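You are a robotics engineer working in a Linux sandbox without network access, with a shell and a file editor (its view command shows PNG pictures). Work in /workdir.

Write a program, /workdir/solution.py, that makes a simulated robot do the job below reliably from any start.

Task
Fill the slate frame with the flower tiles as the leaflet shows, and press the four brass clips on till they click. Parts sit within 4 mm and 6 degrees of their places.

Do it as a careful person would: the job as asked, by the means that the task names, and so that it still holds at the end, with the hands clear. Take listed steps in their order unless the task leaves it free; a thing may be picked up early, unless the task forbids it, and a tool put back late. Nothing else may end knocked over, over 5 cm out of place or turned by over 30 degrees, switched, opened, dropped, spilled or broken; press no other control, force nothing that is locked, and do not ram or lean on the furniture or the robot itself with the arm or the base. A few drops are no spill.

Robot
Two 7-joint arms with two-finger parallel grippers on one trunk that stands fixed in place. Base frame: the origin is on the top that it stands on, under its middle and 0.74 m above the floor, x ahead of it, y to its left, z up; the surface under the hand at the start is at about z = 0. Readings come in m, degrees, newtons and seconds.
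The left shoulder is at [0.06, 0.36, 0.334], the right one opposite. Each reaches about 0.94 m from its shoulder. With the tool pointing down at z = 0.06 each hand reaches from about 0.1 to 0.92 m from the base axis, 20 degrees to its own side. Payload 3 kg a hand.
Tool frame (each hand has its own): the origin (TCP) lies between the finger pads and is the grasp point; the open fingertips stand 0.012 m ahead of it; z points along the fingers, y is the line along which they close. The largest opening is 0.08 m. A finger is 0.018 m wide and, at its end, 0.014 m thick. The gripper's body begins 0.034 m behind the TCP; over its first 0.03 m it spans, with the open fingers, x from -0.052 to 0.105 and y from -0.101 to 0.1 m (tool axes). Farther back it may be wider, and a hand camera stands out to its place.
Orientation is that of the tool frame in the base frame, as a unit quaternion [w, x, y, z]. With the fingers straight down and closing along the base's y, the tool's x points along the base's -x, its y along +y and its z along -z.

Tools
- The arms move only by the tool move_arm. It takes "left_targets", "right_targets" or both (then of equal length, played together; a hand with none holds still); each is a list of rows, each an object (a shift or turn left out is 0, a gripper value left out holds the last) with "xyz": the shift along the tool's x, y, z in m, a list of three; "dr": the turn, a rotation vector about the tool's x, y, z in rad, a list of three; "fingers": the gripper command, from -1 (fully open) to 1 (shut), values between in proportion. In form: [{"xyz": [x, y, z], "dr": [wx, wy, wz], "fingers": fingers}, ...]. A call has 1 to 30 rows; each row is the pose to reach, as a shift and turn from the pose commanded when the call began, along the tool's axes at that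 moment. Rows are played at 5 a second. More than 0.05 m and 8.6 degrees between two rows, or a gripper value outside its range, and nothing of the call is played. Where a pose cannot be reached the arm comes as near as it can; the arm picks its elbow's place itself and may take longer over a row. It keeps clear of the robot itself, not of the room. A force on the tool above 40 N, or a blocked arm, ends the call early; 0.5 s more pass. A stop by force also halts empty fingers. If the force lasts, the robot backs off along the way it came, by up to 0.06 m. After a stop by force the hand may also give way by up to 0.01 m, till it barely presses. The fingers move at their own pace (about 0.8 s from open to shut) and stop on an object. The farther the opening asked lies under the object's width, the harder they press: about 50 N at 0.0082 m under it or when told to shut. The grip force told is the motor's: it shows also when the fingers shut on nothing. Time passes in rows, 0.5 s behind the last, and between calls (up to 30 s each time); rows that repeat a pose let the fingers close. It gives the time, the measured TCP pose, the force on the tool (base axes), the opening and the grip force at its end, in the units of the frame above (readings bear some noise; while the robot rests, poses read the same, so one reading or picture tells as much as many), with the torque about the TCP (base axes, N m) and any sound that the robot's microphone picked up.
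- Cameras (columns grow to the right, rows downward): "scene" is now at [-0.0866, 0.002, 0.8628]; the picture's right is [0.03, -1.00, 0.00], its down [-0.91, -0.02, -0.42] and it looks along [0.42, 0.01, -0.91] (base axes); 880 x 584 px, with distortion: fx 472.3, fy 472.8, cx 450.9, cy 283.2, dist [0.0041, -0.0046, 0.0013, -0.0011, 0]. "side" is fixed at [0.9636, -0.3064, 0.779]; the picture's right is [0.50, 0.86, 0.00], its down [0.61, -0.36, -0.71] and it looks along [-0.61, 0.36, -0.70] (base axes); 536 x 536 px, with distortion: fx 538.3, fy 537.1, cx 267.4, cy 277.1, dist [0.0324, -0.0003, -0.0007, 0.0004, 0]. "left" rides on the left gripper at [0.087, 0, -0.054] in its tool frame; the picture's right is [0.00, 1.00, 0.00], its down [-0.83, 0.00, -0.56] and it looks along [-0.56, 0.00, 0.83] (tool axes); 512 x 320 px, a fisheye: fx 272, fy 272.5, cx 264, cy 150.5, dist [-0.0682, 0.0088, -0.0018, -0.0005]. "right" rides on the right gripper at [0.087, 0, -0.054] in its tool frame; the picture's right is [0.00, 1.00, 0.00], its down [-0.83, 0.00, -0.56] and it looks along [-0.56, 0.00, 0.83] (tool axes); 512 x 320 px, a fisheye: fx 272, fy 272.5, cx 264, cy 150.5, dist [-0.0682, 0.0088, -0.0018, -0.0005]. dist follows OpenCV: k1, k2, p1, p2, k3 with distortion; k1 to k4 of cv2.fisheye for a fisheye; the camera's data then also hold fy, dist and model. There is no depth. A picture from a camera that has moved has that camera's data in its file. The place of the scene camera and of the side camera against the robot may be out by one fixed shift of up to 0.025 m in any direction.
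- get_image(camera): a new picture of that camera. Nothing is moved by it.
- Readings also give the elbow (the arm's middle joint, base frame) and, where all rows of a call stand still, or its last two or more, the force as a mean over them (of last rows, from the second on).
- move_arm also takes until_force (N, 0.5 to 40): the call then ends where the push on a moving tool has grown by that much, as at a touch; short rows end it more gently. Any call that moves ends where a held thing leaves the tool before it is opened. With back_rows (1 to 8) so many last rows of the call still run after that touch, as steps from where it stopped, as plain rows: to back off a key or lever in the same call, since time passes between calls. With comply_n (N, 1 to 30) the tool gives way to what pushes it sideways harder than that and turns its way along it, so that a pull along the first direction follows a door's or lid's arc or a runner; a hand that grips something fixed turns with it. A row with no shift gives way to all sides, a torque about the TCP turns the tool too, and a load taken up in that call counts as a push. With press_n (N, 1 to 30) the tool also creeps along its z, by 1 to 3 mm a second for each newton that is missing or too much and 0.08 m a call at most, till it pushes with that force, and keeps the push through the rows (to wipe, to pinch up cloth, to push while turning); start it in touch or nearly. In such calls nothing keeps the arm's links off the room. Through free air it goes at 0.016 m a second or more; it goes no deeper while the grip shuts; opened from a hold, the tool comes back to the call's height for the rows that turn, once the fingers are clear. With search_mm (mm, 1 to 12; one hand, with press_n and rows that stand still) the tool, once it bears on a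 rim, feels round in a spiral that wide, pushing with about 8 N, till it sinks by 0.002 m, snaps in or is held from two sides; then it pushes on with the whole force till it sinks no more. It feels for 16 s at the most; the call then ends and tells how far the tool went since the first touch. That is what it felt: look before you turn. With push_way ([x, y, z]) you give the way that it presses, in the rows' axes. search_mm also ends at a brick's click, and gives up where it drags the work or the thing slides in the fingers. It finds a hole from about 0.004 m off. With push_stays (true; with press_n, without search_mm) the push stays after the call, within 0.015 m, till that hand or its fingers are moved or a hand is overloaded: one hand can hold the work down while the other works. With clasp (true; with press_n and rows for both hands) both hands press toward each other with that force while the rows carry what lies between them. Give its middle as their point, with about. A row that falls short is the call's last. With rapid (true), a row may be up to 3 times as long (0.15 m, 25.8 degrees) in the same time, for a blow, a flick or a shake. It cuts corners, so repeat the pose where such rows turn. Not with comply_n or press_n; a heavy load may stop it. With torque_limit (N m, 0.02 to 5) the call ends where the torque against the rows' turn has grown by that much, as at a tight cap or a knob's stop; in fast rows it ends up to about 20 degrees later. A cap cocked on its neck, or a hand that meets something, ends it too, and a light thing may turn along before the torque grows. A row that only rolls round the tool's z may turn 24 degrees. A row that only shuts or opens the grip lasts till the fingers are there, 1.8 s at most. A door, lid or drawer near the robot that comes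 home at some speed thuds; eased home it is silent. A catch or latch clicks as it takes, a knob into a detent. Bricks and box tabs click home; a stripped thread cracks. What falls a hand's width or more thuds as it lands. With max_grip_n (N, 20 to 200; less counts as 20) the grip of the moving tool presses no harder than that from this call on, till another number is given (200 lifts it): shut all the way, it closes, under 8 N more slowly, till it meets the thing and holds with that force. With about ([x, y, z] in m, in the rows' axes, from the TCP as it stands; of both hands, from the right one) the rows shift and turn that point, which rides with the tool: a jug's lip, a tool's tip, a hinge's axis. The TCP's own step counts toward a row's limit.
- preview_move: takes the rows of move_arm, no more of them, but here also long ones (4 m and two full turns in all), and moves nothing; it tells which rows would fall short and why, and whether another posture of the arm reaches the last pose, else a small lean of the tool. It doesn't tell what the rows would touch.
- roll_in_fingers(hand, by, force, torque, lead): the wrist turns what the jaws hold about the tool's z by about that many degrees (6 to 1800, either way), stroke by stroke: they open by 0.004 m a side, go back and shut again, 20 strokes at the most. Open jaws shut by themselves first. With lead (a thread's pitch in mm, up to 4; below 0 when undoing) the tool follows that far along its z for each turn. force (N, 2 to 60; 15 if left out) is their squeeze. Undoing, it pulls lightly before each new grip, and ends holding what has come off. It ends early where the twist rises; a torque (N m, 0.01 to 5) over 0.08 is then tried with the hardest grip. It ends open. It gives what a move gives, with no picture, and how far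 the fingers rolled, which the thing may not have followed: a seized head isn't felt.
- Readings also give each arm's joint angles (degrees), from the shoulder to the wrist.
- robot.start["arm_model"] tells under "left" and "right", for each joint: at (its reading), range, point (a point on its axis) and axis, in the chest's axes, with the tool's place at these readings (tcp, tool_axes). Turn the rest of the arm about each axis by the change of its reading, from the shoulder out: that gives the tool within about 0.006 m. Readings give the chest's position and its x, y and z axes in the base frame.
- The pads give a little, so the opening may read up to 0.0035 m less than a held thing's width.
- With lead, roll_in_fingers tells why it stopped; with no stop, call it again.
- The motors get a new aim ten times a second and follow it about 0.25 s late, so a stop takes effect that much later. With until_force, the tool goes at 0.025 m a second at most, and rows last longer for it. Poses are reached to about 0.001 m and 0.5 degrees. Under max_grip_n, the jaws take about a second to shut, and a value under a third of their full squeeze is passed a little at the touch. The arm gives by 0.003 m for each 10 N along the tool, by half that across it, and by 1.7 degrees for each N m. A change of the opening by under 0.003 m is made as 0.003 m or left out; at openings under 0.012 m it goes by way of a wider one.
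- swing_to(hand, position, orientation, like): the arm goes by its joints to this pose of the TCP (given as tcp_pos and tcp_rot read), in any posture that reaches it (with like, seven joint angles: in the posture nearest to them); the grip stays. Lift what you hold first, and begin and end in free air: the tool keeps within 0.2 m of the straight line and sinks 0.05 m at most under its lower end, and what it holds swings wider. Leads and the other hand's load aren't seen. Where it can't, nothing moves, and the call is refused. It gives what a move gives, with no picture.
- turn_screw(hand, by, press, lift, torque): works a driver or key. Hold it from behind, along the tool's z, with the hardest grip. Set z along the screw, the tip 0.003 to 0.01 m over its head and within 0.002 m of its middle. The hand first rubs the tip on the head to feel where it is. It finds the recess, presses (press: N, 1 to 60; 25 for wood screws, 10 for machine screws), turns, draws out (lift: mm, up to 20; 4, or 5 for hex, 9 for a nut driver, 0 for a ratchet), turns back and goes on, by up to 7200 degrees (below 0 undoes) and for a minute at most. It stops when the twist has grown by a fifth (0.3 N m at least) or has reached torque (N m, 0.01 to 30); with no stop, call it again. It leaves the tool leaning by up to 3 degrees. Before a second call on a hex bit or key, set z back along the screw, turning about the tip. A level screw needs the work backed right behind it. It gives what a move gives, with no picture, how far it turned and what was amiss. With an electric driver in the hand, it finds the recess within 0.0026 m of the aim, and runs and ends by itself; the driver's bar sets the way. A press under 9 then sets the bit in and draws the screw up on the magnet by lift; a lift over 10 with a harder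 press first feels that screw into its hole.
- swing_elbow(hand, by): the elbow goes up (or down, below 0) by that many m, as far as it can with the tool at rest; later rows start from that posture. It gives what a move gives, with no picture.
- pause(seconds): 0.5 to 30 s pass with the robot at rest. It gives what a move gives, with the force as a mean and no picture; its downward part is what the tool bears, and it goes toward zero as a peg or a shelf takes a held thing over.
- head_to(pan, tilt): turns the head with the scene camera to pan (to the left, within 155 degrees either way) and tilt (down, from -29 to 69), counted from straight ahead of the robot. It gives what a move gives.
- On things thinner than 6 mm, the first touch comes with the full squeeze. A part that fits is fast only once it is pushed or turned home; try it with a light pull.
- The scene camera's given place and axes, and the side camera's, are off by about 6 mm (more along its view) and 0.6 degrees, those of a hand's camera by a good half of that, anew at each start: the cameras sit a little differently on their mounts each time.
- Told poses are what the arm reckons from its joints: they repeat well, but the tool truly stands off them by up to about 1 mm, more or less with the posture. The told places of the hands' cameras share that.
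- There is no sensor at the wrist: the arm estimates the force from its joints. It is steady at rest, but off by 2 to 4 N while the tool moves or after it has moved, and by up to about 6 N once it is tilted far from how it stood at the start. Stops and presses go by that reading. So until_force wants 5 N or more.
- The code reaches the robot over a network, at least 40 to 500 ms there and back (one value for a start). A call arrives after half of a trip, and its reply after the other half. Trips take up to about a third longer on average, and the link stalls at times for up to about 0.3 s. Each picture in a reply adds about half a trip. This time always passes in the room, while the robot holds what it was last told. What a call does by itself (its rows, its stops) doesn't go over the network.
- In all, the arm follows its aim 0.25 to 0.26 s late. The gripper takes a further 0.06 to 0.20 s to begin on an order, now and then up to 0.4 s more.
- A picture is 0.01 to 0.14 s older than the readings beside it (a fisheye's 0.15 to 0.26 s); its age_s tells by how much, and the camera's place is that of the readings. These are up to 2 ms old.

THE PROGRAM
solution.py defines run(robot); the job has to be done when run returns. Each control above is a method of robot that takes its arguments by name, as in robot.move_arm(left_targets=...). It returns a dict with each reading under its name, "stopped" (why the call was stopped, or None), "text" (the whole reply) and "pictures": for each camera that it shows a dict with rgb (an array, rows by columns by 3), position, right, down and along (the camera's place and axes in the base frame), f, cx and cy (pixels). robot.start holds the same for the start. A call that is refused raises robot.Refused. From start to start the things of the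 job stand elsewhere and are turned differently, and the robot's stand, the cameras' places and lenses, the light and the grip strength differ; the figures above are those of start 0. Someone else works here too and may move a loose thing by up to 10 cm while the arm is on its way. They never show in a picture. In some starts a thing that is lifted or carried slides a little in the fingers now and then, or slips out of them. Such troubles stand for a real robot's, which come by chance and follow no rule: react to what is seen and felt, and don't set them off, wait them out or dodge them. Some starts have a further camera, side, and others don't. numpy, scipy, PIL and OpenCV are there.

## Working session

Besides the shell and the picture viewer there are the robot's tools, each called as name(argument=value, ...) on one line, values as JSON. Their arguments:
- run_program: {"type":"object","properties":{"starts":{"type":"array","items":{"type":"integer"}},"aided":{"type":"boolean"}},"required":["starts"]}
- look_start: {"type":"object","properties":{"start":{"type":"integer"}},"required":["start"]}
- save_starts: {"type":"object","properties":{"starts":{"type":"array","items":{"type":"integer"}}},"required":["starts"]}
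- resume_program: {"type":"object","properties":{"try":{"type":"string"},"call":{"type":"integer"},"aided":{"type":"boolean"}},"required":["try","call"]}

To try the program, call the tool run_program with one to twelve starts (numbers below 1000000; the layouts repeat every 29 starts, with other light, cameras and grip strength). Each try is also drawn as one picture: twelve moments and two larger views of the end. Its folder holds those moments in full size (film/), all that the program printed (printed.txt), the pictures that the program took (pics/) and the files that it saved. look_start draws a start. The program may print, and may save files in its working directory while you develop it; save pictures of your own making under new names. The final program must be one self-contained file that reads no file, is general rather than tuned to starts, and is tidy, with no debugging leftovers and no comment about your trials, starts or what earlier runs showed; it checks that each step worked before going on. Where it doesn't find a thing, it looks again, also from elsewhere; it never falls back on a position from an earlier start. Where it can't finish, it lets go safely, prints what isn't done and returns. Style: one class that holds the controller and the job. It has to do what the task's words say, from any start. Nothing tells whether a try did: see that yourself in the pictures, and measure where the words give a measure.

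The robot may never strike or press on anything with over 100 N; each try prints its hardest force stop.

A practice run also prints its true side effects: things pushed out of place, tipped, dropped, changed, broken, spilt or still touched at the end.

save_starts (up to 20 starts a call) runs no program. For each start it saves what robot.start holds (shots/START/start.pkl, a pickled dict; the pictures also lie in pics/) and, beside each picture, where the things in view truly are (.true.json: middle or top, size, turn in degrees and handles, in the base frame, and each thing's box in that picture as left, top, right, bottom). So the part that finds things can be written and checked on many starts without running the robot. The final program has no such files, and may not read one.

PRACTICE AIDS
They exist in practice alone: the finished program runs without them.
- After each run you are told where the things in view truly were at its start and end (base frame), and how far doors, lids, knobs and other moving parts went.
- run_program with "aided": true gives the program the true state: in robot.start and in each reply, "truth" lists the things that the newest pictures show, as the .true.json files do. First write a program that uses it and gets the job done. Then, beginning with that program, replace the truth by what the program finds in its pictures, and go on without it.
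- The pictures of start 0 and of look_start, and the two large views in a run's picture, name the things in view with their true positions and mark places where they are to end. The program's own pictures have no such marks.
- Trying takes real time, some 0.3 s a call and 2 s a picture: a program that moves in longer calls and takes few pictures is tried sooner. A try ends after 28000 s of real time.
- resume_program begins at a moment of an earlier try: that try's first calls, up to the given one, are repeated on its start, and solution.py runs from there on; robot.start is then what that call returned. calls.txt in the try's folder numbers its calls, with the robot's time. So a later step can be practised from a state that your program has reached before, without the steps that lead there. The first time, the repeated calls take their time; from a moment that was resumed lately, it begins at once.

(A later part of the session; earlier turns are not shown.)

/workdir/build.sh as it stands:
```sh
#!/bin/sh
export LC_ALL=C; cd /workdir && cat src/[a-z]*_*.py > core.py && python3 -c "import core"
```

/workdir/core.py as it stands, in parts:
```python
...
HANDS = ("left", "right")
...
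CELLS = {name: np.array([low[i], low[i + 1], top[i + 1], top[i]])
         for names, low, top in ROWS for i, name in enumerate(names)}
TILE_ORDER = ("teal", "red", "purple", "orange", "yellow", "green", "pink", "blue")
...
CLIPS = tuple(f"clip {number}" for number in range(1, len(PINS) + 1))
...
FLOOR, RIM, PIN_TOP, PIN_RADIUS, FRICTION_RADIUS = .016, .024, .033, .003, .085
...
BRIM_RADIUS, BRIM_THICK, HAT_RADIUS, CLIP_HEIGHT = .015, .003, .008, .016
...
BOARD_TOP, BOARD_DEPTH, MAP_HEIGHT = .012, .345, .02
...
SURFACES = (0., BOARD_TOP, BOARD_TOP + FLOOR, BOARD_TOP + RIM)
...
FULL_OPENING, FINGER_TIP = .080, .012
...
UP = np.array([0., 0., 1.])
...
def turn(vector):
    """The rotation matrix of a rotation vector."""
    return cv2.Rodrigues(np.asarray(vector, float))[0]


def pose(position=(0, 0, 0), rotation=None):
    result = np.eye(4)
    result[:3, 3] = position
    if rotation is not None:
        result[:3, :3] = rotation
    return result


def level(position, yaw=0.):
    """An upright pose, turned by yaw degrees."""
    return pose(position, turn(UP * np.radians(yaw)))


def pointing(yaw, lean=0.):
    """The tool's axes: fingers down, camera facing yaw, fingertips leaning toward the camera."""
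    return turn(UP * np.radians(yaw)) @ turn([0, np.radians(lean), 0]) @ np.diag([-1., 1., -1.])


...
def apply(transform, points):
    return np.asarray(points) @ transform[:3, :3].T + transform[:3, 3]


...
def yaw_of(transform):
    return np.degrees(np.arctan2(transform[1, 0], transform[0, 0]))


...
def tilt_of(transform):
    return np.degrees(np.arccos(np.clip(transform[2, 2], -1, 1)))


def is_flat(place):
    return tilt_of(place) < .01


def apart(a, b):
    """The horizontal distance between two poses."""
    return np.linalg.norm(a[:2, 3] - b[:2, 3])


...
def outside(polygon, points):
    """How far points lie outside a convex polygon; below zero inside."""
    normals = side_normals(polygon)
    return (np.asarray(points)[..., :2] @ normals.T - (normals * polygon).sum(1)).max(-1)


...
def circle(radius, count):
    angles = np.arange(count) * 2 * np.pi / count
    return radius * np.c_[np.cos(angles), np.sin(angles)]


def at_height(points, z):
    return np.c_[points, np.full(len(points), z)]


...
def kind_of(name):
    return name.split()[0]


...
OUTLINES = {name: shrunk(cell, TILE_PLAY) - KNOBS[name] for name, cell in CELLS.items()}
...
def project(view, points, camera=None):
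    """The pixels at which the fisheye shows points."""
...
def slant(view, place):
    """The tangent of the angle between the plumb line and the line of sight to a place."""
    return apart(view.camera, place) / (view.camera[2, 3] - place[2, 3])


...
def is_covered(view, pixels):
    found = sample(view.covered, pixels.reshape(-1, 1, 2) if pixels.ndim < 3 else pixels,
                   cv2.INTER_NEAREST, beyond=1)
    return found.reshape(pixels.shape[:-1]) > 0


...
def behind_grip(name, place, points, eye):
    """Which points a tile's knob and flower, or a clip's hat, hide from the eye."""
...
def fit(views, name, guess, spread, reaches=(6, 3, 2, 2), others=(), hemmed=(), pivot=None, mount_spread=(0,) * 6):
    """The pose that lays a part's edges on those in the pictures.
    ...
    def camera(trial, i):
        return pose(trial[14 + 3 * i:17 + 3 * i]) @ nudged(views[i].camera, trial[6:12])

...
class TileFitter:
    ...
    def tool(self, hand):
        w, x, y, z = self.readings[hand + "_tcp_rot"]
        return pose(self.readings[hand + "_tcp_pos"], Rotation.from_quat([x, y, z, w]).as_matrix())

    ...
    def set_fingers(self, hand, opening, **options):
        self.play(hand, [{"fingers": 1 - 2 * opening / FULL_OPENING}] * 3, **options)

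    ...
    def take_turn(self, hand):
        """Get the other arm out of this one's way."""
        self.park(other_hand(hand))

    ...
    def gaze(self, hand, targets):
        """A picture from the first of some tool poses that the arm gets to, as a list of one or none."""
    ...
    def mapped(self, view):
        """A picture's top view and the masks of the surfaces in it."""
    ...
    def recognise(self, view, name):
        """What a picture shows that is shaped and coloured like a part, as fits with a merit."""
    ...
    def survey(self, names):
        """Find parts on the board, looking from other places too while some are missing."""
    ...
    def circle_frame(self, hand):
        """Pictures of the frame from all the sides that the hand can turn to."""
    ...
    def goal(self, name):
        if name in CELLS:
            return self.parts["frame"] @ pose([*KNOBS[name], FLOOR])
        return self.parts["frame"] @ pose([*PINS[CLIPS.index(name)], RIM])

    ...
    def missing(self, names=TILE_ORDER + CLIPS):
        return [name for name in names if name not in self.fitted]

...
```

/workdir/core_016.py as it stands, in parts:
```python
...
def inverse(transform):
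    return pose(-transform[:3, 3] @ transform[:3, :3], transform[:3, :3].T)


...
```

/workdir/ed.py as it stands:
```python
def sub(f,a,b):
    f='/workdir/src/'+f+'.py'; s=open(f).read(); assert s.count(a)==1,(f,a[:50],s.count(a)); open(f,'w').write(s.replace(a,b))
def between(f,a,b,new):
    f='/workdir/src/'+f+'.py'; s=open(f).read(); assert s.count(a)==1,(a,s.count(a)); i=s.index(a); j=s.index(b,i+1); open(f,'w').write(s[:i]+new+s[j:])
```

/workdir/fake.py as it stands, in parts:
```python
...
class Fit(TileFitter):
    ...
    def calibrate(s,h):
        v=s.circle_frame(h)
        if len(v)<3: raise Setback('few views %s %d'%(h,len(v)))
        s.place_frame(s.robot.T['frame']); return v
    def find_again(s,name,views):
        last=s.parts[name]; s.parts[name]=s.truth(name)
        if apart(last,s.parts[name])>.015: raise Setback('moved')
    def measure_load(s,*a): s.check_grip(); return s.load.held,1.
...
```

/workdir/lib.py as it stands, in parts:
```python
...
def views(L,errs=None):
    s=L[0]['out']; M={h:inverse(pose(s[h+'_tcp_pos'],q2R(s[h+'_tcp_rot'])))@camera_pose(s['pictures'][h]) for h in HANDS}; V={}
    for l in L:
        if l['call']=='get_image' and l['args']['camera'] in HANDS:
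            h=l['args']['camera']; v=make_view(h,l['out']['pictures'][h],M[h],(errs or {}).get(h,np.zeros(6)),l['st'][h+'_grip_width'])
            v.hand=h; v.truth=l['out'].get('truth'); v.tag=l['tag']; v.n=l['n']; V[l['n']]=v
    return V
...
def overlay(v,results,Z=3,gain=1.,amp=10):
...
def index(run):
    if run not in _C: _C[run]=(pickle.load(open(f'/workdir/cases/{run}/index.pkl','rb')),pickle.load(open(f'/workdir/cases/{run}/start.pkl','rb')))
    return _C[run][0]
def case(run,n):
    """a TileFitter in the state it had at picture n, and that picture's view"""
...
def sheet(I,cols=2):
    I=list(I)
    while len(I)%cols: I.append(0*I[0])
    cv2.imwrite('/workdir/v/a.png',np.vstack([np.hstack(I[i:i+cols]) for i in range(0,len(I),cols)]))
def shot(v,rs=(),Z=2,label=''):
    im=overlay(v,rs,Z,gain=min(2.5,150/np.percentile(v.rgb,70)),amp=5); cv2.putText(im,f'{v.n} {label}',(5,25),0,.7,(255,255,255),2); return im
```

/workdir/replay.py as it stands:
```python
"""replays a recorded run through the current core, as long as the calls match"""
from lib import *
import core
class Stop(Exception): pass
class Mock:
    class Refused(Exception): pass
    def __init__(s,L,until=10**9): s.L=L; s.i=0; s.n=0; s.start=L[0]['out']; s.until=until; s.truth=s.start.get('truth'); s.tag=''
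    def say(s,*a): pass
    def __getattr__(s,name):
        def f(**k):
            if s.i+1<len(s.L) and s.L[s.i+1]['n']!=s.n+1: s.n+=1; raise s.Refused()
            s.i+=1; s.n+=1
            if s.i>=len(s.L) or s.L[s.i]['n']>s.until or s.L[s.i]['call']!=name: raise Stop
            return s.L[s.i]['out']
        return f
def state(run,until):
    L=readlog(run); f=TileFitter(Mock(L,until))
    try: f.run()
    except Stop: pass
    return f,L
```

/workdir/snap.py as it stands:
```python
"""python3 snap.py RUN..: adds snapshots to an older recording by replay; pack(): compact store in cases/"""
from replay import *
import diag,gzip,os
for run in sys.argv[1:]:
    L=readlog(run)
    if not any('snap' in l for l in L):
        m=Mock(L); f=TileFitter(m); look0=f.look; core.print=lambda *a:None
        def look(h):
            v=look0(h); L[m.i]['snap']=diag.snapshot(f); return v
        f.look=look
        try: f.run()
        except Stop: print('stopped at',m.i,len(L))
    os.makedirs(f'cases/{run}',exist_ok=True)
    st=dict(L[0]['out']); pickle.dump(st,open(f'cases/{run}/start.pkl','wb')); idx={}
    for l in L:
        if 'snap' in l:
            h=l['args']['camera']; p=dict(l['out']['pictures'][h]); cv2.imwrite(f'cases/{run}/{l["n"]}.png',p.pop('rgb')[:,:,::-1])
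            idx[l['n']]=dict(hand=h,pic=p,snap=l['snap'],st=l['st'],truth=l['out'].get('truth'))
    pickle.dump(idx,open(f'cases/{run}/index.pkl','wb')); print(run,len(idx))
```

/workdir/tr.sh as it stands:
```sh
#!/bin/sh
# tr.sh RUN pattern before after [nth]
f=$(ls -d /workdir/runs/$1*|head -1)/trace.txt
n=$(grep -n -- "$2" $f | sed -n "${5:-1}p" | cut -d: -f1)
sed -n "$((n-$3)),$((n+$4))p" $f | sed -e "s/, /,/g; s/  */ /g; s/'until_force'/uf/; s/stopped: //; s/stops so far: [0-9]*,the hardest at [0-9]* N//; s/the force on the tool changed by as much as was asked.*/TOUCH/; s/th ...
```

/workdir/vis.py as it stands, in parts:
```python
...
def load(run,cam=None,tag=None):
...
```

View /workdir/v/a.png

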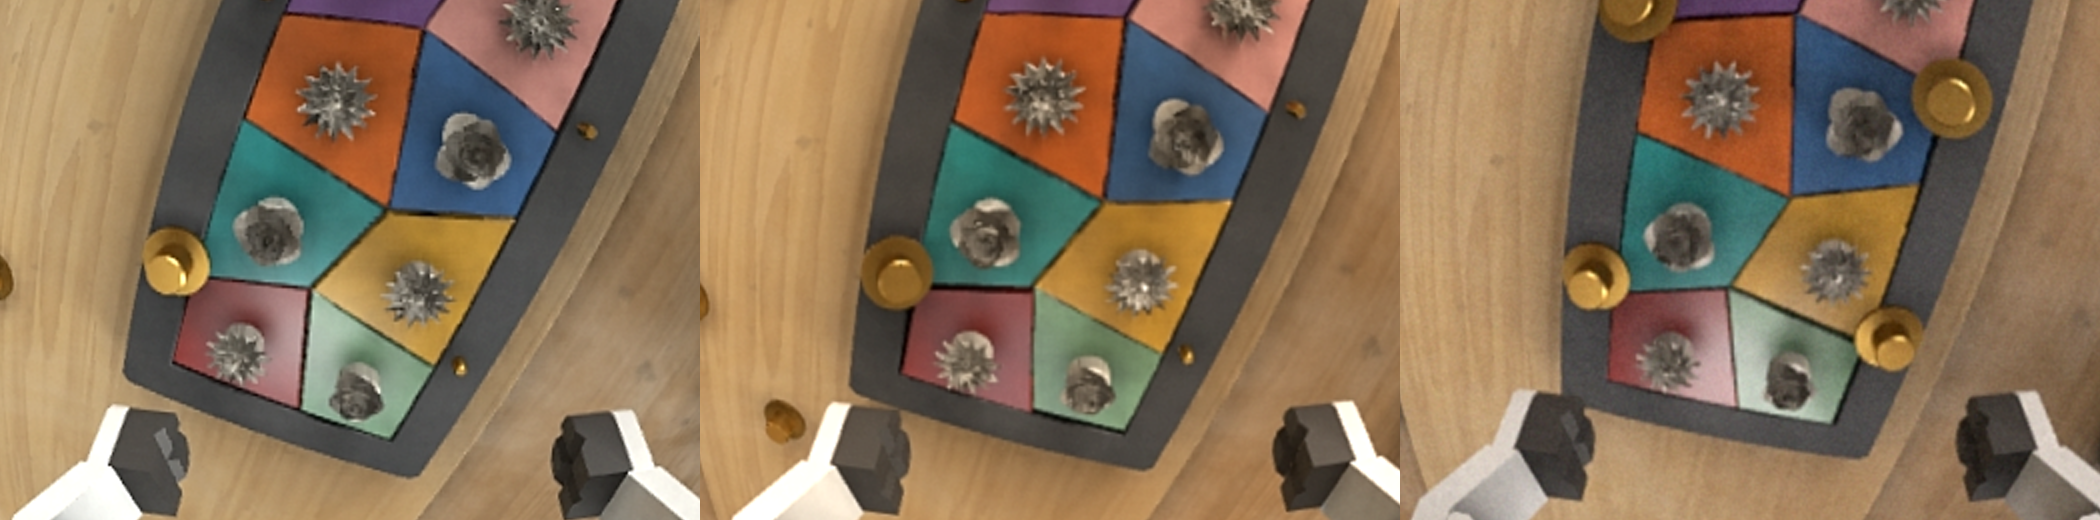

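```bash
cd /workdir
rm -rf src_031; cp -r src src_031; cp core.py core_031.py; cat > e8.py <<'E'
from lib import *
import os,collections
for run in sorted(os.listdir('cases')):
    odd=collections.defaultdict(list)
    for n,c in index(run).items():
        if c['snap']['load'] is not None: continue
        for t in c['truth'] or []:
            if 'clip' in t['name'] and t['tilt']>8: odd[(tuple(np.round(t['centre'],2)),round(t['tilt'],-1))].append((n,c['snap']['stack'][-1] if 'survey' not in c['snap']['stack'] else 'survey')); last=t
    for k,v in odd.items(): print(run,k[0][0],k[0][1],k[0][2],k[1],len(v),[n for n,s in v if s=='take'][:8],[n for n,s in v if s=='survey'][:4])
print(last)
E
python3 e8.py
```

```text
026_start24 0.28 -0.06 0.05 30 64 [1420, 1422, 1568, 1570, 1625, 1627] [1436, 1438, 1442, 1444]
026_start24 0.22 -0.09 0.01 180 2 [1689, 1691] []
026_start24 0.19 -0.08 0.01 180 65 [] [1699, 1701, 1705, 1707]
031_start61 0.51 0.11 0.02 120 10 [785, 787] [755, 757, 763, 765]
031_start61 -0.22 -0.68 0.24 90 13 [800] [803, 805, 819, 821]
031_start61 0.38 -0.4 0.27 90 2 [] [811, 859]
031_start61 0.38 -0.14 0.27 90 2 [] [813, 861]
031_start61 0.34 -0.32 0.27 90 2 [] [827, 875]
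031_start61 0.34 -0.06 0.27 90 2 [] [829, 877]
031_start61 0.4 -0.48 0.27 90 2 [] [843, 891]
031_start61 0.4 -0.22 0.27 90 2 [] [845, 893]
031_start69 0.38 -0.02 0.05 30 118 [697, 699, 836, 838, 866, 868, 949, 951] [509, 511, 517, 519]
031_start70 0.27 -0.17 0.05 20 52 [673, 733, 735] [572, 574, 580, 582]
{'name': 'brass clip', 'centre': [0.267, -0.167, 0.049], 'size': [0.03, 0.03, 0.016], 'yaw': 180.0, 'tilt': 21, 'foot_top_z': [0.035, 0.063]}
```

```bash
cd /workdir && W=120 ./tr.sh 031_start61 "grasp missed" 6 8 1; cat > e7.py <<'E'
from lib import *
I=[]
for run,n in (('031_start61',785),('031_start61',787),('031_start61',800),('031_start61',811),('026_start24',1689),('031_start69',697),('031_start69',699),('031_start70',733),('031_start70',735)):
    f,v=case(run,n); I.append(cv2.resize(shot(v,Z=2),None,fx=.6,fy=.6,interpolation=cv2.INTER_AREA))
sheet(I,3)
E
python3 e7.py; grep -E "^(PRINT|plan)" runs/031_start61/trace.txt | tail -12
```

```text
786 1418.7 move_ r [0.5111,0.1131,0.0604] F [-2.2,-0.9,-2.8] w 0.0291 0.1 {uf: 12} 
pic 787
# find_again 0.2s clip 3 lastsup 0.67 ERR [-10.4 3. 13. ] dyaw 0.0 tilt 0/117
788 1420.6 move_ r [0.4989,0.1142,0.0443] F [-1.9,-0.9,-1.8] w 0.0291 0.0 {uf: 12} 
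789 1422.3 move_ r [0.4992,0.1145,0.0453] F [-2.4,-0.2,-0.2] w 0.0018 38.0 
# take diag AttributeError("'NoneType' object has no attribute 'name'")
PRINT clip 3: the grasp missed
790 1423.7 move_ r [0.4991,0.114,0.0743] F [-1.4,-1.4,-3.0] w 0.0018 37.9 
791 1425.0 move_ r [0.4994,0.1132,0.096] F [-0.1,0.1,-4.6] w 0.0018 37.9 
792 1431.6 swing r [0.3804,0.0001,0.2195] F [-0.5,-1.2,-2.0] w 0.0018 38.2 
793 1434.5 swing r [0.5231,-0.3298,0.2319] F [-0.7,0.0,-3.1] w 0.0018 37.4 
794 1436.7 swing r [0.3966,-0.6527,0.2424] F [0.4,1.4,-4.6] w 0.0018 37.9 
795 1440.7 swing r [-0.2038,-0.6745,0.2604] F [-1.2,-2.6,-2.8] w 0.0018 38.0 
# plan 0.4s clip 3
plan clip 3 ('left',345,0)
PRINT clip 3: it slipped out of the fingers
PRINT clip 3: no hand has room to take it
plan clip 3 ('right', 0, 0)
PRINT clip 3: the grasp missed
plan clip 3 ('left', 345, 0)
PRINT clip 3: it isn't where it was
PRINT clip 3: no hand has room to take it
plan clip 3 ('right', 75, 0)
PRINT clip 3: it isn't where it was
plan clip 3 ('left', 15, 0)
plan clip 4 ('left', 180, 0)
PRINT Not done: clip 1
```

View /workdir/v/a.png

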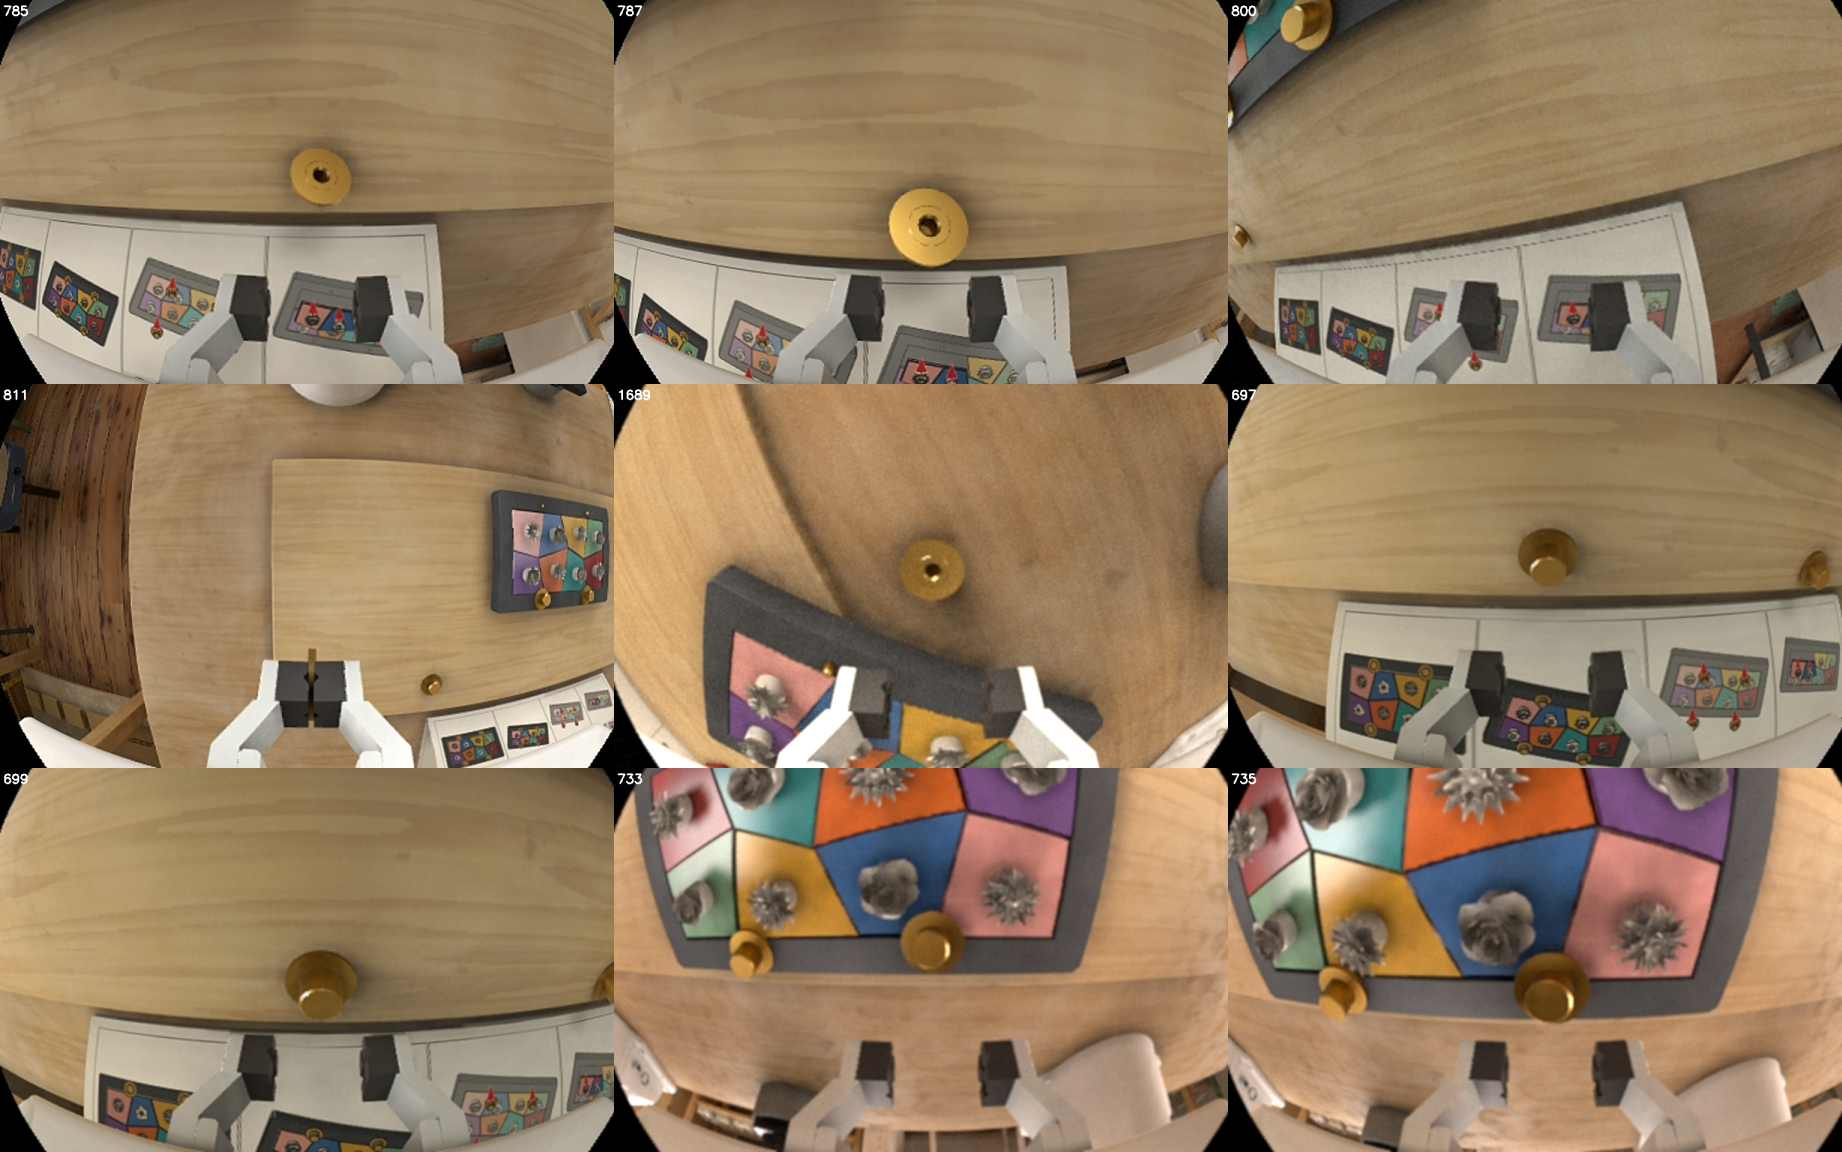

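```bash
cd /workdir && for s in 67 75 76 78 80 85 86; do python3 snap.py 029_start$s >/dev/null; done; cat > sv.py <<'E'
"""replays recorded surveys (first round only): python3 sv.py [core module] [filter]"""
import sys,os,importlib,collections,time
mod=sys.argv[1] if len(sys.argv)>1 else 'core'
sys.modules['core']=importlib.import_module(mod)
from lib import *
from multiprocessing import Pool
def groups(run):
    G=[]; last=-99
    for n,c in index(run).items():
        if 'survey' in c['snap']['stack']:
            if not G or prev_other or len(G[-1])==4: G.append([]); G[-1].append(n); first=prev_other; F.append(prev_other)
            else: G[-1].append(n)
            prev_other=False
        else: prev_other=True
    return G
def job(a):
    run,ns=a; f,v=case(run,ns[0]); V=[case(run,n)[1] for n in ns]; T={}
    for v in V:
        for t in v.truth: T[(t['name'],*np.round(t['centre'],2))]=t
    calls=[]
    def overview(h,shift):
        return [v for v in V if v.hand==h][::-1] if shift==(0,0) else (_ for _ in ()).throw(StopIteration)
    f.overview=overview; names=f.missing()
    try: f.survey(names)
    except (StopIteration,RuntimeError): pass
    out=[]; clips=[f.parts[c] for c in names if c in CLIPS and c in f.parts]; used=set()
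    for t in T.values():
        k=t['name'].split()[0]
        if k=='brass':
            if any(np.hypot(*(f.goal(c)[:2,3]-t['centre'][:2]))<.01 for c in f.fitted if c in CLIPS) or t['centre'][2]>.1: continue
            p=min(clips,key=lambda p:np.linalg.norm(apply(p,UP*.008)-t['centre']),default=None); k='clip'
            e=None if p is None else np.linalg.norm(apply(p,UP*.008)-t['centre'])*1e3
        elif k in names:
            p=f.parts.get(k); mid=(OUTLINES[k].min(0)+OUTLINES[k].max(0))/2
            e=None if p is None else np.linalg.norm(apply(p,[*mid,t['size'][2]/2])-t['centre'])*1e3
            if e is not None and t['tilt']<5 and abs((yaw_of(p)-t['yaw']+180)%360-180)>12: e+=20
        else: continue
        out.append((run,ns[0],k,t['tilt'],t['centre'][2],None if e is None or e>40 else round(e,1),None if p is None else round(tilt_of(p))))
    return out
if __name__=='__main__':
    J=[]
    for run in sorted(os.listdir('cases')):
        if len(sys.argv)>2 and sys.argv[2] not in run: continue
        G=[]; fresh=True; seen=collections.Counter()
        for n,c in index(run).items():
            if 'survey' not in c['snap']['stack']: fresh=True; continue
            if fresh: G.append([]); fresh=False
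            if len(G[-1])<4: G[-1].append(n)
        for g in G:
            c=index(run)[g[0]]
            if 'frame' in c['snap']['parts'] and c['snap']['mount_errors']['right'].any() and len(g)==4 and c['snap']['load'] is None:
                key=str(sorted((t['name'],*np.round(t['centre'],2)) for n in g for t in index(run)[n]['truth'] if 'tile' in t['name'] or 'clip' in t['name'])); seen[key]+=1
                if seen[key]==1: J.append((run,g))
    t=time.time(); R=sum(Pool(2).map(job,J,1),[]); print(len(J),'surveys %.0fs'%(time.time()-t))
    for kind in ('clip','tile'):
        A=[r for r in R if (r[2]=='clip')==(kind=='clip')]
        bad=[r for r in A if r[5] is None or r[5]>9 or abs(r[6]-r[3])>(14 if kind=='clip' else 17)]
        E=[r[5] for r in A if r[5] is not None]
        print(kind,len(A),'bad',len(bad),'err',np.percentile(E,[50,90,99]).round(1))
        for r in bad[:30]: print('  ',*r)
        if kind=='clip': print('  odd ok:',[(r[3],r[6],float(r[5])) for r in A if r[3]>8 and r not in bad])
E
OMP_NUM_THREADS=1 python3 sv.py core_031
```

```text
75 surveys 75s
clip 267 bad 53 err [ 1.3  3.2 32.6]
   025_start8 46 clip 0 0.02 None 0
   026_start24 473 clip 0 0.02 None 0
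   026_start24 473 clip 0 0.045 26.8 0
   026_start24 473 clip 0 0.045 None 0
   026_start24 499 clip 0 0.02 None 0
   026_start24 499 clip 4 0.036 None 0
   026_start24 499 clip 4 0.049 30.8 0
   026_start24 521 clip 4 0.036 None 0
   026_start24 521 clip 4 0.049 None 0
   026_start24 543 clip 4 0.036 None 0
   026_start24 543 clip 4 0.048 None 0
   026_start24 565 clip 4 0.036 None 0
   026_start24 565 clip 4 0.048 None 0
   026_start24 587 clip 4 0.036 None 0
   026_start24 587 clip 4 0.048 None 0
   026_start24 641 clip 4 0.036 None 0
   026_start24 641 clip 4 0.048 None 0
   026_start24 684 clip 0 0.02 None 0
   026_start24 684 clip 3 0.045 25.2 0
   026_start24 684 clip 3 0.039 None 0
   026_start24 684 clip 3 0.049 31.0 0
   026_start24 727 clip 0 0.02 None 0
   026_start24 727 clip 3 0.039 None 0
   026_start24 727 clip 3 0.049 None 0
   026_start24 770 clip 3 0.039 None 0
   026_start24 856 clip 3 0.04 None 0
   026_start24 1005 clip 3 0.04 None 0
   026_start24 1188 clip 3 0.04 None None
   026_start24 1375 clip 3 0.039 None None
   026_start24 1436 clip 3 0.039 None None
  odd ok: []
tile 306 bad 8 err [ 1.3  3.  21. ]
   025_start24 441 blue 0 0.028 24.3 33
   025_start8 46 purple 0 0.028 12.9 0
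   026_start24 49 teal 0 0.028 26.9 10
   026_start8 45 purple 0 0.028 12.9 0
   026_start8 885 teal 1 0.043 28.9 16
   029_start80 111 purple 0 0.028 14.0 0
   029_start85 53 purple 0 0.028 13.3 0
   031_start63 204 orange 0 0.042 21.4 0
```

```bash
cd /workdir && cat > e1.py <<'E'
from ed import sub,between
sub('a_head','''            "clip": (np.array([(0, 0), (0, BRIM_THICK)]), 2)}''','''            "clip": (np.array([(0, 0), (0, BRIM_THICK), (HAT_RADIUS - BRIM_RADIUS, CLIP_HEIGHT - .001),
                               (HAT_RADIUS - BRIM_RADIUS - .001, CLIP_HEIGHT)]), 2)}''')
sub('b_vision','''    outermost = section[np.arctan2(section[:, 0] - ahead[:, None], eye[2] - section[:, 1]).argmax(1)]
''','''    outermost = section[np.arctan2(section[:, 0] - ahead[:, None], np.abs(eye[2] - section[:, 1])).argmax(1)]
''')
sub('b_vision','''    return np.vstack(points), at_height(np.repeat(normals, count, 0), 0.), np.repeat(vague, count)
''','''    normals = normals * np.sign(eye[2] - outermost[:, 1:])
    return np.vstack(points), at_height(np.repeat(normals, count, 0), 0.), np.repeat(vague, count)
''')
sub('b_vision','''    """Points on an upright prism's outline as seen from eye, their outward normals, and their doubt.

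    Of hemmed sides only the top edge shows. A glazed wall''','''    """Points on an upright prism's outline as seen from eye, their normals, and how vague they are.

    The normals point outward where the eye is above them. Of hemmed sides only the top edge shows. A glazed wall''')
sub('b_vision','''    seen = ~(is_covered(view, pixels) | behind_grip(name, place, points, eye)
''','''    seen = ~(is_covered(view, pixels) | (name in CELLS and behind_grip(name, place, points, eye))
''')
sub('bb_find','''        rests = [((0, 0), z, .02 * abs(z - BOARD_TOP)) for z in SURFACES]
    elif''','''        rests = [((0, 0), z, .02 * abs(z - BOARD_TOP)) for z in SURFACES]
        rests += [(np.radians(tilt) * way, BOARD_TOP + z, .0005) for tilt, z, count in CLIP_RESTS for way in circle(1, count)]
    elif''')
sub('a_head','''FULL_OPENING, FINGER_TIP''','''# A clip that has fallen may be cocked on the frame, on its side or on its head: its tilt, the
# height of its origin over the board, and in how many directions to try that.
CLIP_RESTS = ((24, RIM + .006, 8), (117, .0145, 18), (180, CLIP_HEIGHT, 1))

FULL_OPENING, FINGER_TIP''')
between('e_look','    def settled(self','    def mapped(self','''    def bears(self, place):
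        """Whether there may be something at a level place to lie on."""
        if "frame" not in self.parts:
            return True
        spot = (inverse(self.parts["frame"]) @ place)[:3, 3]
        beside = outside(OUTLINES["frame"], spot)
        if place[2, 3] < BOARD_TOP + FLOOR / 2:
            return beside > .005
        return beside < 0 and (place[2, 3] > BOARD_TOP + FLOOR + .001
                               or any(outside(CELLS[name], spot) < 0 for name in self.missing(TILE_ORDER)))

    def settled(self, views, name, guess):
        """A part's fit from a rough guess. If it seems to lie flat, it is put on the nearest surface."""
        kind = kind_of(name)
        others = [(other, place) for other, place in self.others(name) if .025 < apart(place, guess) < .2]
        tilting = .15 * (not is_flat(guess))
        spread = {"frame": (.01, .01, .003, .05, .05, .05), "clip": (.006, .006, .008, tilting, tilting, 0)}.get(
            kind, (.006, .006, .008, .15, .15, .1))
        found = fit(views, kind, guess, spread, (9, 5, 3, 2), others)
        eye, origin = views[-1].camera[:3, 3], found.pose[:3, 3]
        places = [level(eye + (origin - eye) * (eye[2] - z) / (eye[2] - origin[2]), yaw_of(found.pose))
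                  for z in sorted(SURFACES, key=lambda z: abs(z - origin[2]))]
        places = [place for place in places if kind == "frame" or self.bears(place)]
        if places and tilt_of(found.pose) < (3 if kind == "frame" else 7):
            flat = fit(views, kind, places[0], np.multiply(spread, (1, 1, 0, 0, 0, 1)), (4, 2, 2), others)
            if flat.support > found.support - .2:
                return flat
        return found

''')
between('e_look','''            for name in names:
                for found in seen''','''            if all(name in self.parts for name in names):''','''            for name in names:
                self.pick_sighting(name, seen[kind_of(name)], views)
''')
sub('e_look','''    def is_new(self''','''    def pick_sighting(self, name, sightings, views):
        """Note the place of a part: of the sightings like the best one, that which all the views bear out best."""
        rivals = []
        for sighting in sightings:
            near = sorted((view for view in views if slant(view, sighting.pose) < 1.2),
                          key=lambda view: -slant(view, sighting.pose))
            if self.is_new(name, sighting) and len(rivals) < 8 and all(apart(sighting.pose, rival.pose) < .03 for rival in rivals[:1]):
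                found = self.settled(near, name, sighting.pose) if near else sighting
                found.eye = sighting.eye
                rivals += [found] * self.is_new(name, found)
        if rivals:
            self.parts[name] = max(rivals, key=lambda rival: rival.support + .05 * is_flat(rival.pose)).pose

    def is_new(self''')
E
python3 e1.py && ./build.sh && sed -i "s/        for r in bad\[:30\]: print('  ',\*r)/        for r in [r for r in bad if '026_start24' not in r[0] or r[3]>8][:30]: print('  ',*r)/" sv.py && OMP_NUM_THREADS=1 python3 sv.py core_031 | grep -A30 ^clip | grep -B30 "odd ok"; OMP_NUM_THREADS=1 python3 sv.py core
```

```text
clip 267 bad 53 err [ 1.3  3.2 32.6]
   025_start8 46 clip 0 0.02 None 0
   026_start24 1588 clip 29 0.048 14.2 0
   026_start24 1699 clip 180 0.008 12.0 0
   026_start8 45 clip 0 0.02 None 0
   026_start8 257 clip 0 0.02 None 0
   026_start8 885 clip 0 0.02 None 0
   028_start43 58 clip 0 0.02 None 0
   028_start43 113 clip 0 0.02 None 0
   031_start61 508 clip 0 0.046 27.6 0
   031_start61 724 clip 0 0.046 None 0
   031_start61 755 clip 0 0.046 27.6 0
   031_start61 755 clip 117 0.023 None 0
   031_start61 803 clip 0 0.046 27.7 0
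   031_start61 905 clip 0 0.046 None 0
   031_start69 509 clip 26 0.05 32.5 0
   031_start69 710 clip 0 0.046 38.7 0
   031_start69 710 clip 26 0.05 32.6 0
   031_start69 880 clip 0 0.046 38.7 0
   031_start69 880 clip 26 0.05 None 0
   031_start70 572 clip 21 0.049 30.7 0
  odd ok: []
75 surveys 150s
clip 267 bad 45 err [ 1.3  2.8 13.1]
   025_start8 46 clip 0 0.02 None 0
   026_start24 1588 clip 29 0.048 13.3 173
   026_start8 45 clip 0 0.02 None 0
   026_start8 257 clip 0 0.02 None 0
   026_start8 885 clip 0 0.02 None 0
   028_start43 58 clip 0 0.02 None 0
   028_start43 113 clip 0 0.02 None 0
   031_start61 345 clip 0 0.02 13.2 175
   031_start61 905 clip 0 0.02 12.9 179
   031_start69 509 clip 26 0.05 15.0 171
   031_start69 710 clip 26 0.05 9.9 170
   031_start69 880 clip 26 0.05 10.2 173
   031_start70 56 clip 0 0.02 10.3 176
   031_start70 332 clip 0 0.02 12.8 166
   031_start70 332 clip 0 0.02 7.4 127
   031_start70 572 clip 21 0.049 4.1 0
  odd ok: [(180, 177, 0.6), (117, 115, 2.1)]
tile 306 bad 1 err [1.3 2.7 5.5]
   026_start8 885 teal 1 0.043 28.9 16
```

```bash
cd /workdir && cat > e9.py <<'E'
from lib import *
import sys
rows=[]
for run,n0,xy in (('031_start61',345,None),('031_start70',56,None),('031_start70',332,None),('031_start69',509,None),('031_start70',572,None)):
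    ns=[n for n,c in index(run).items() if n>=n0 and 'survey' in c['snap']['stack']][:4]
    f,v=case(run,ns[0]); V=[case(run,n)[1] for n in ns]
    f.overview=lambda h,s:[v for v in V if v.hand==h][::-1]
    f.survey(f.missing())
    for c in CLIPS:
        p=f.parts[c]; T=min([t for v in V for t in v.truth if 'clip' in t['name']],key=lambda t:np.hypot(*(p[:2,3]-t['centre'][:2])))
        if tilt_of(p)>60 or T['tilt']>8:
            near=[v for v in V if slant(v,p)<1.2]; g=level([*T['centre'][:2],T['centre'][2]-.008])
            if T['tilt']>8: a=max((fit(near,'clip',g@pose((0,0,0),turn([*w,0])),(.006,.006,.008,.15,.15,0),(9,5,3,2)) for w in circle(.4,8)),key=lambda r:r.support)
            else: a=f.settled(near,c,g)
            b=f.settled(near,c,p); print(run,n0,T['centre'],T['tilt'],'right %.2f'%a.support,round(tilt_of(a.pose)),'chosen %.2f'%b.support,[round(slant(v,p),2) for v in near])
            row=[]
            for r in (a,b):
                for v in (near+near)[:3]:
                    u=project(v,np.array(T['centre'])).astype(int); im=overlay(v,[r],6,gain=min(2.5,150/np.percentile(v.rgb,70)),amp=3); im=cv2.copyMakeBorder(im,150,150,150,150,0)
                    row.append(im[u[1]*6+30:u[1]*6+270,u[0]*6+30:u[0]*6+270])
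            rows+=row
sheet(rows,6)
E
python3 e9.py
```

```text
031_start61 345 [0.497, -0.234, 0.02] 0 right 0.75 0 chosen 0.86 [np.float64(1.08), np.float64(0.61), np.float64(0.54)]
031_start70 56 [0.325, 0.092, 0.02] 0 right 0.75 0 chosen 0.81 [np.float64(0.79), np.float64(0.1), np.float64(0.59)]
031_start70 332 [0.409, 0.074, 0.02] 0 right 0.87 0 chosen 0.95 [np.float64(0.87), np.float64(0.27), np.float64(0.57)]
031_start70 332 [0.325, 0.092, 0.02] 0 right 0.64 0 chosen 0.74 [np.float64(0.81), np.float64(0.11), np.float64(0.57)]
031_start69 509 [0.38, -0.017, 0.05] 26 right 0.78 24 chosen 0.69 [np.float64(1.16), np.float64(0.44), np.float64(1.09), np.float64(0.37)]
031_start70 572 [0.267, -0.167, 0.049] 21 right 1.00 24 chosen 0.92 [np.float64(0.86), np.float64(0.65), np.float64(0.21)]
```

View /workdir/v/a.png

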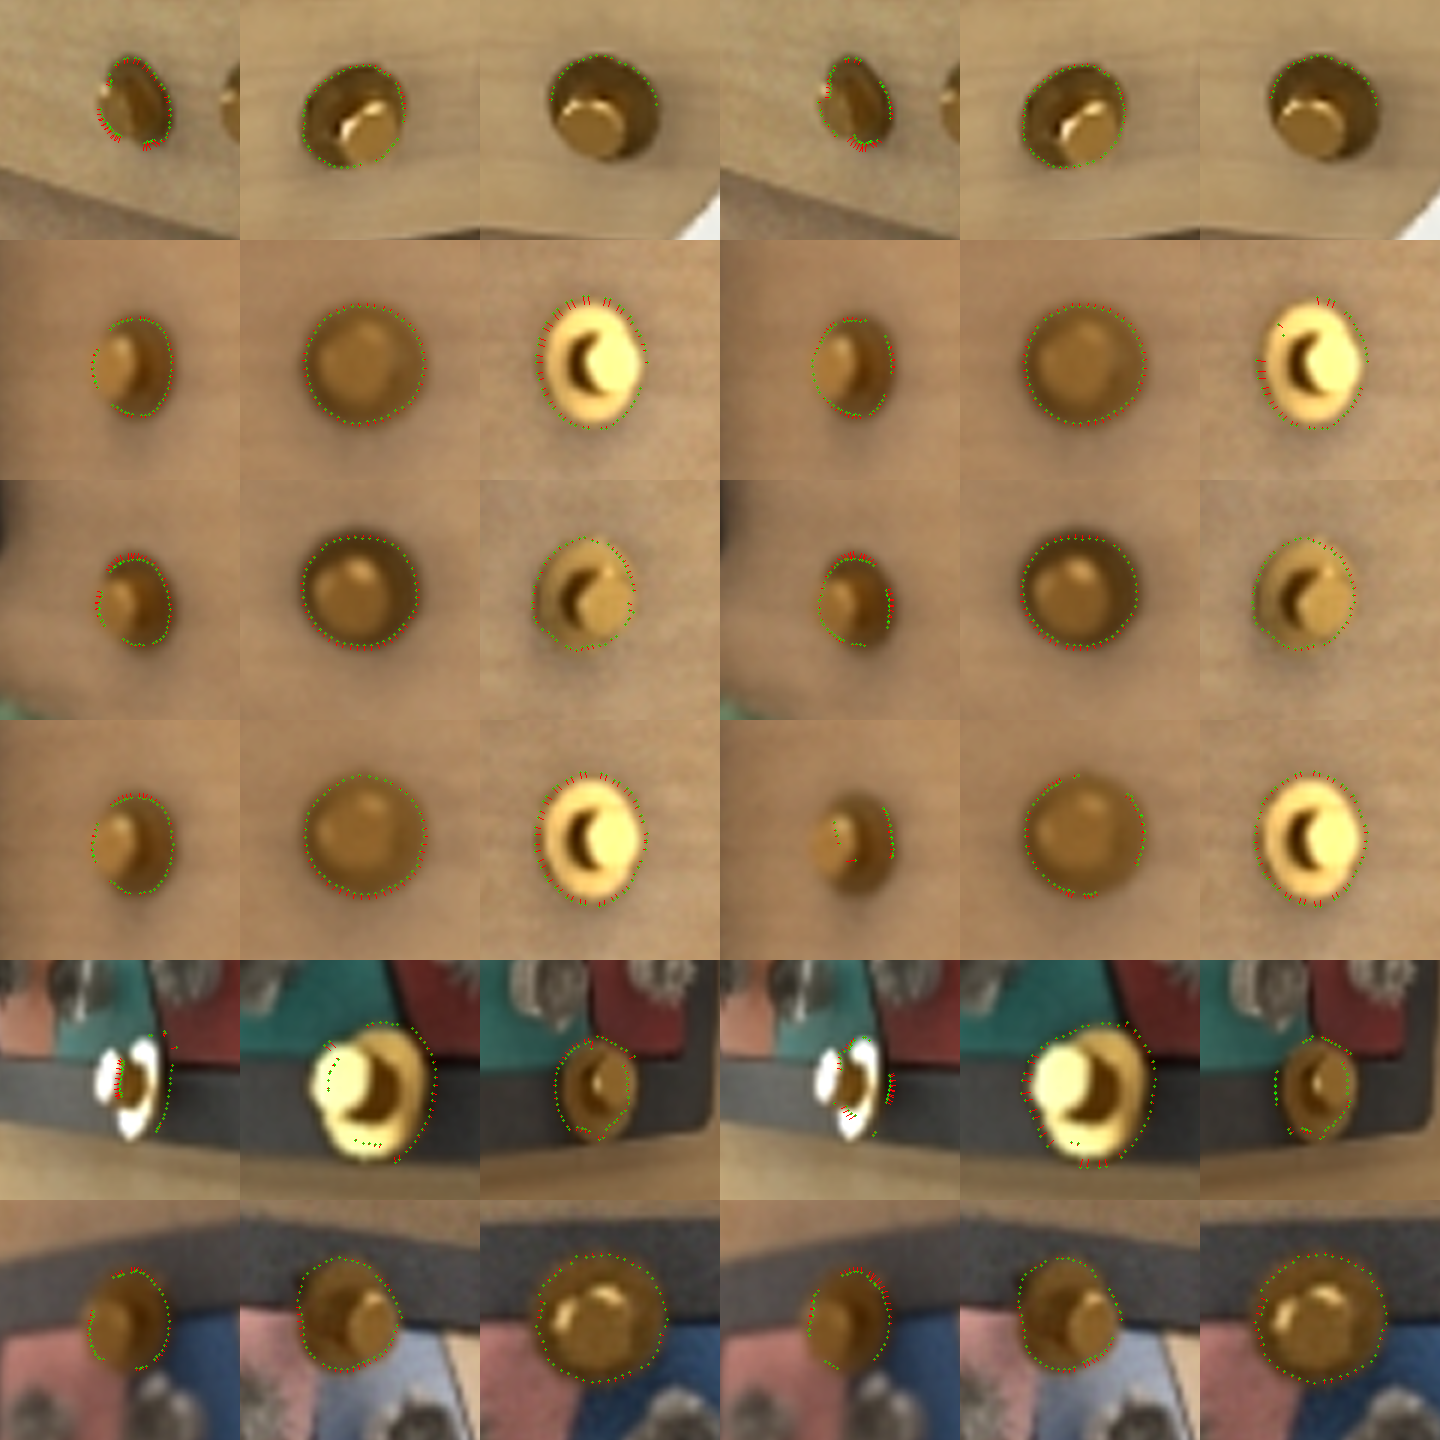

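```bash
cd /workdir
cat > e1.py <<'E'
from ed import sub,between
sub('e_look','rival.support + .05 * is_flat(rival.pose)','rival.support + .1 * is_flat(rival.pose)')
between('e_look','    def circle_frame(self','    def calibrate(self','''    def look_round(self, hand, place, heights=(.15, .19), leans=(10, 25)):
        """Pictures of a place from all the sides that the hand can turn to."""
        self.take_turn(hand)
        centre, foot = place[:3, 3], self.arms[hand].points[0]
        bearing, views = np.arctan2(centre[1] - foot[1], centre[0] - foot[0]), []
        for offset in (-80, -10, 60, 130, 185):
            yaw = bearing - np.radians(offset) * np.sign(foot[1])
            views += self.gaze(hand, [
                pose(centre + turn(UP * yaw) @ [.02, 0, 0] + turn(UP * bearing) @ [out, 0, height],
                     pointing(np.degrees(yaw), lean))
                for height, out, lean in product(heights, (0, .05, -.05), leans)])
        return views

    def examine(self, name):
        """Look at a clip closely from several sides, to tell which way up it lies."""
        place = self.parts[name]
        hand = min(HANDS, key=lambda hand: abs(apart(place, pose(self.arms[hand].points[0])) - .45))
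        self.set_fingers(hand, FULL_OPENING)
        views = self.look_round(hand, place, (.08, .11), (0, 15))
        del self.parts[name]
        self.pick_sighting(name, [found for view in views for found in self.recognise(view, name)
                                  if apart(found.pose, place) < .04], views)

''')
sub('e_look','views = self.circle_frame(hand)','views = self.look_round(hand, self.parts["frame"])')
sub('f_job','views = self.circle_frame(hand)','views = self.look_round(hand, self.parts["frame"])')
sub('e_look','''            seen = {kind: sorted((found for view in views for found in self.recognise(view, kind)),
                                 key=lambda found: -found.merit) for kind in {kind_of(name) for name in names}}
''','''            seen = {kind: [found for view in views for found in self.recognise(view, kind)]
                    for kind in set(map(kind_of, names))}
''')
sub('e_look','''        for sighting in sightings:
''','''        for sighting in sorted(sightings, key=lambda sighting: -sighting.merit):
''')
sub('f_job','''            self.survey(self.missing())
        if name not in self.parts:
''','''            self.survey(self.missing())
        if name in CLIPS and name in self.parts and (self.goes[name] > 1 or not is_flat(self.parts[name])):
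            self.examine(name)
        if name not in self.parts:
''')
E
python3 e1.py && ./build.sh && sed -i 's/circle_frame(h)/look_round(h,s.parts["frame"])/' fake.py && cat > tk.py <<'E'
"""replays the close looks at clips: python3 tk.py [core module]"""
import sys,os,importlib
sys.modules['core']=importlib.import_module(sys.argv[1] if len(sys.argv)>1 else 'core')
from lib import *
from multiprocessing import Pool
def job(a):
    run,n1,n2,n3=a; f,v=case(run,n1); loose=[c for c in f.missing(CLIPS) if c in f.parts]
    if not loose: return
    name=min(loose,key=lambda c:apart(f.parts[c],v.tool))
    if apart(f.parts[name],v.tool)>.02: return
    T=min([t for t in v.truth if 'clip' in t['name']],key=lambda t:np.hypot(*(v.tool[:2,3]-t['centre'][:2])),default=None)
    if T is None or T['tilt']>5: return
    try: f.find_again(name,[v]); t1=tilt_of(f.parts[name]); f.find_again(name,[v,case(run,n2)[1]])
    except Setback as e: return (run,n1,str(e))
    e=(apply(f.parts[name],UP*.008)-T['centre'])*1e3; t2=tilt_of(f.parts[name])
    g,w=case(run,n3); 
    if g.load is None: return (run,n1,e,t1,t2,None,None)
    held,sup=g.measure_load(w,(.0015,.001,0,0,0,.04),(8,4,2,2))
    return (run,n1,e,t1,t2,sup,(held-g.load.held)[:3,3]*1e3)
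if __name__=='__main__':
    J=[]
    for run in sorted(os.listdir('cases')):
        ns=[n for n,c in index(run).items() if c['snap']['stack'][-1]=='take']
        J+=[(run,n,n+2,n+5) for n in ns if n+2 in ns and n+5 in ns and index(run)[n]['snap']['load'] is None]
    R=[r for r in Pool(2).map(job,J) if r]; ok=[r for r in R if len(r)>3]
    print(len(R),[r for r in R if len(r)==3],[(r[0],r[1],round(r[3]),round(r[4])) for r in ok if max(r[3],r[4])>1])
    print('err',np.percentile(np.abs([r[2] for r in ok]),[50,90,100],axis=0).round(1).tolist())
    H=[r for r in ok if r[5] is not None]; print('held sup',np.percentile([r[5] for r in H],[0,10,50]).round(2),'shift mean',np.mean([r[6] for r in H],0),'sd',np.std([r[6] for r in H],0))
E
export OMP_NUM_THREADS=1; python3 tk.py core_031; python3 tk.py core
```

```text
100 [] []
err [[0.5, 0.5, 0.0], [1.3, 1.3, 0.0], [2.3, 1.9, 2.0]]
held sup [0. 1. 1.] shift mean [-0.09  0.18 -0.  ] sd [0.72 0.46 0.  ]
100 [] []
err [[0.5, 0.5, 0.0], [1.4, 1.4, 0.0], [2.9, 1.9, 2.5]]
held sup [0.39 0.86 1.  ] shift mean [-0.25  0.18 -0.  ] sd [0.82 0.46 0.  ]
```

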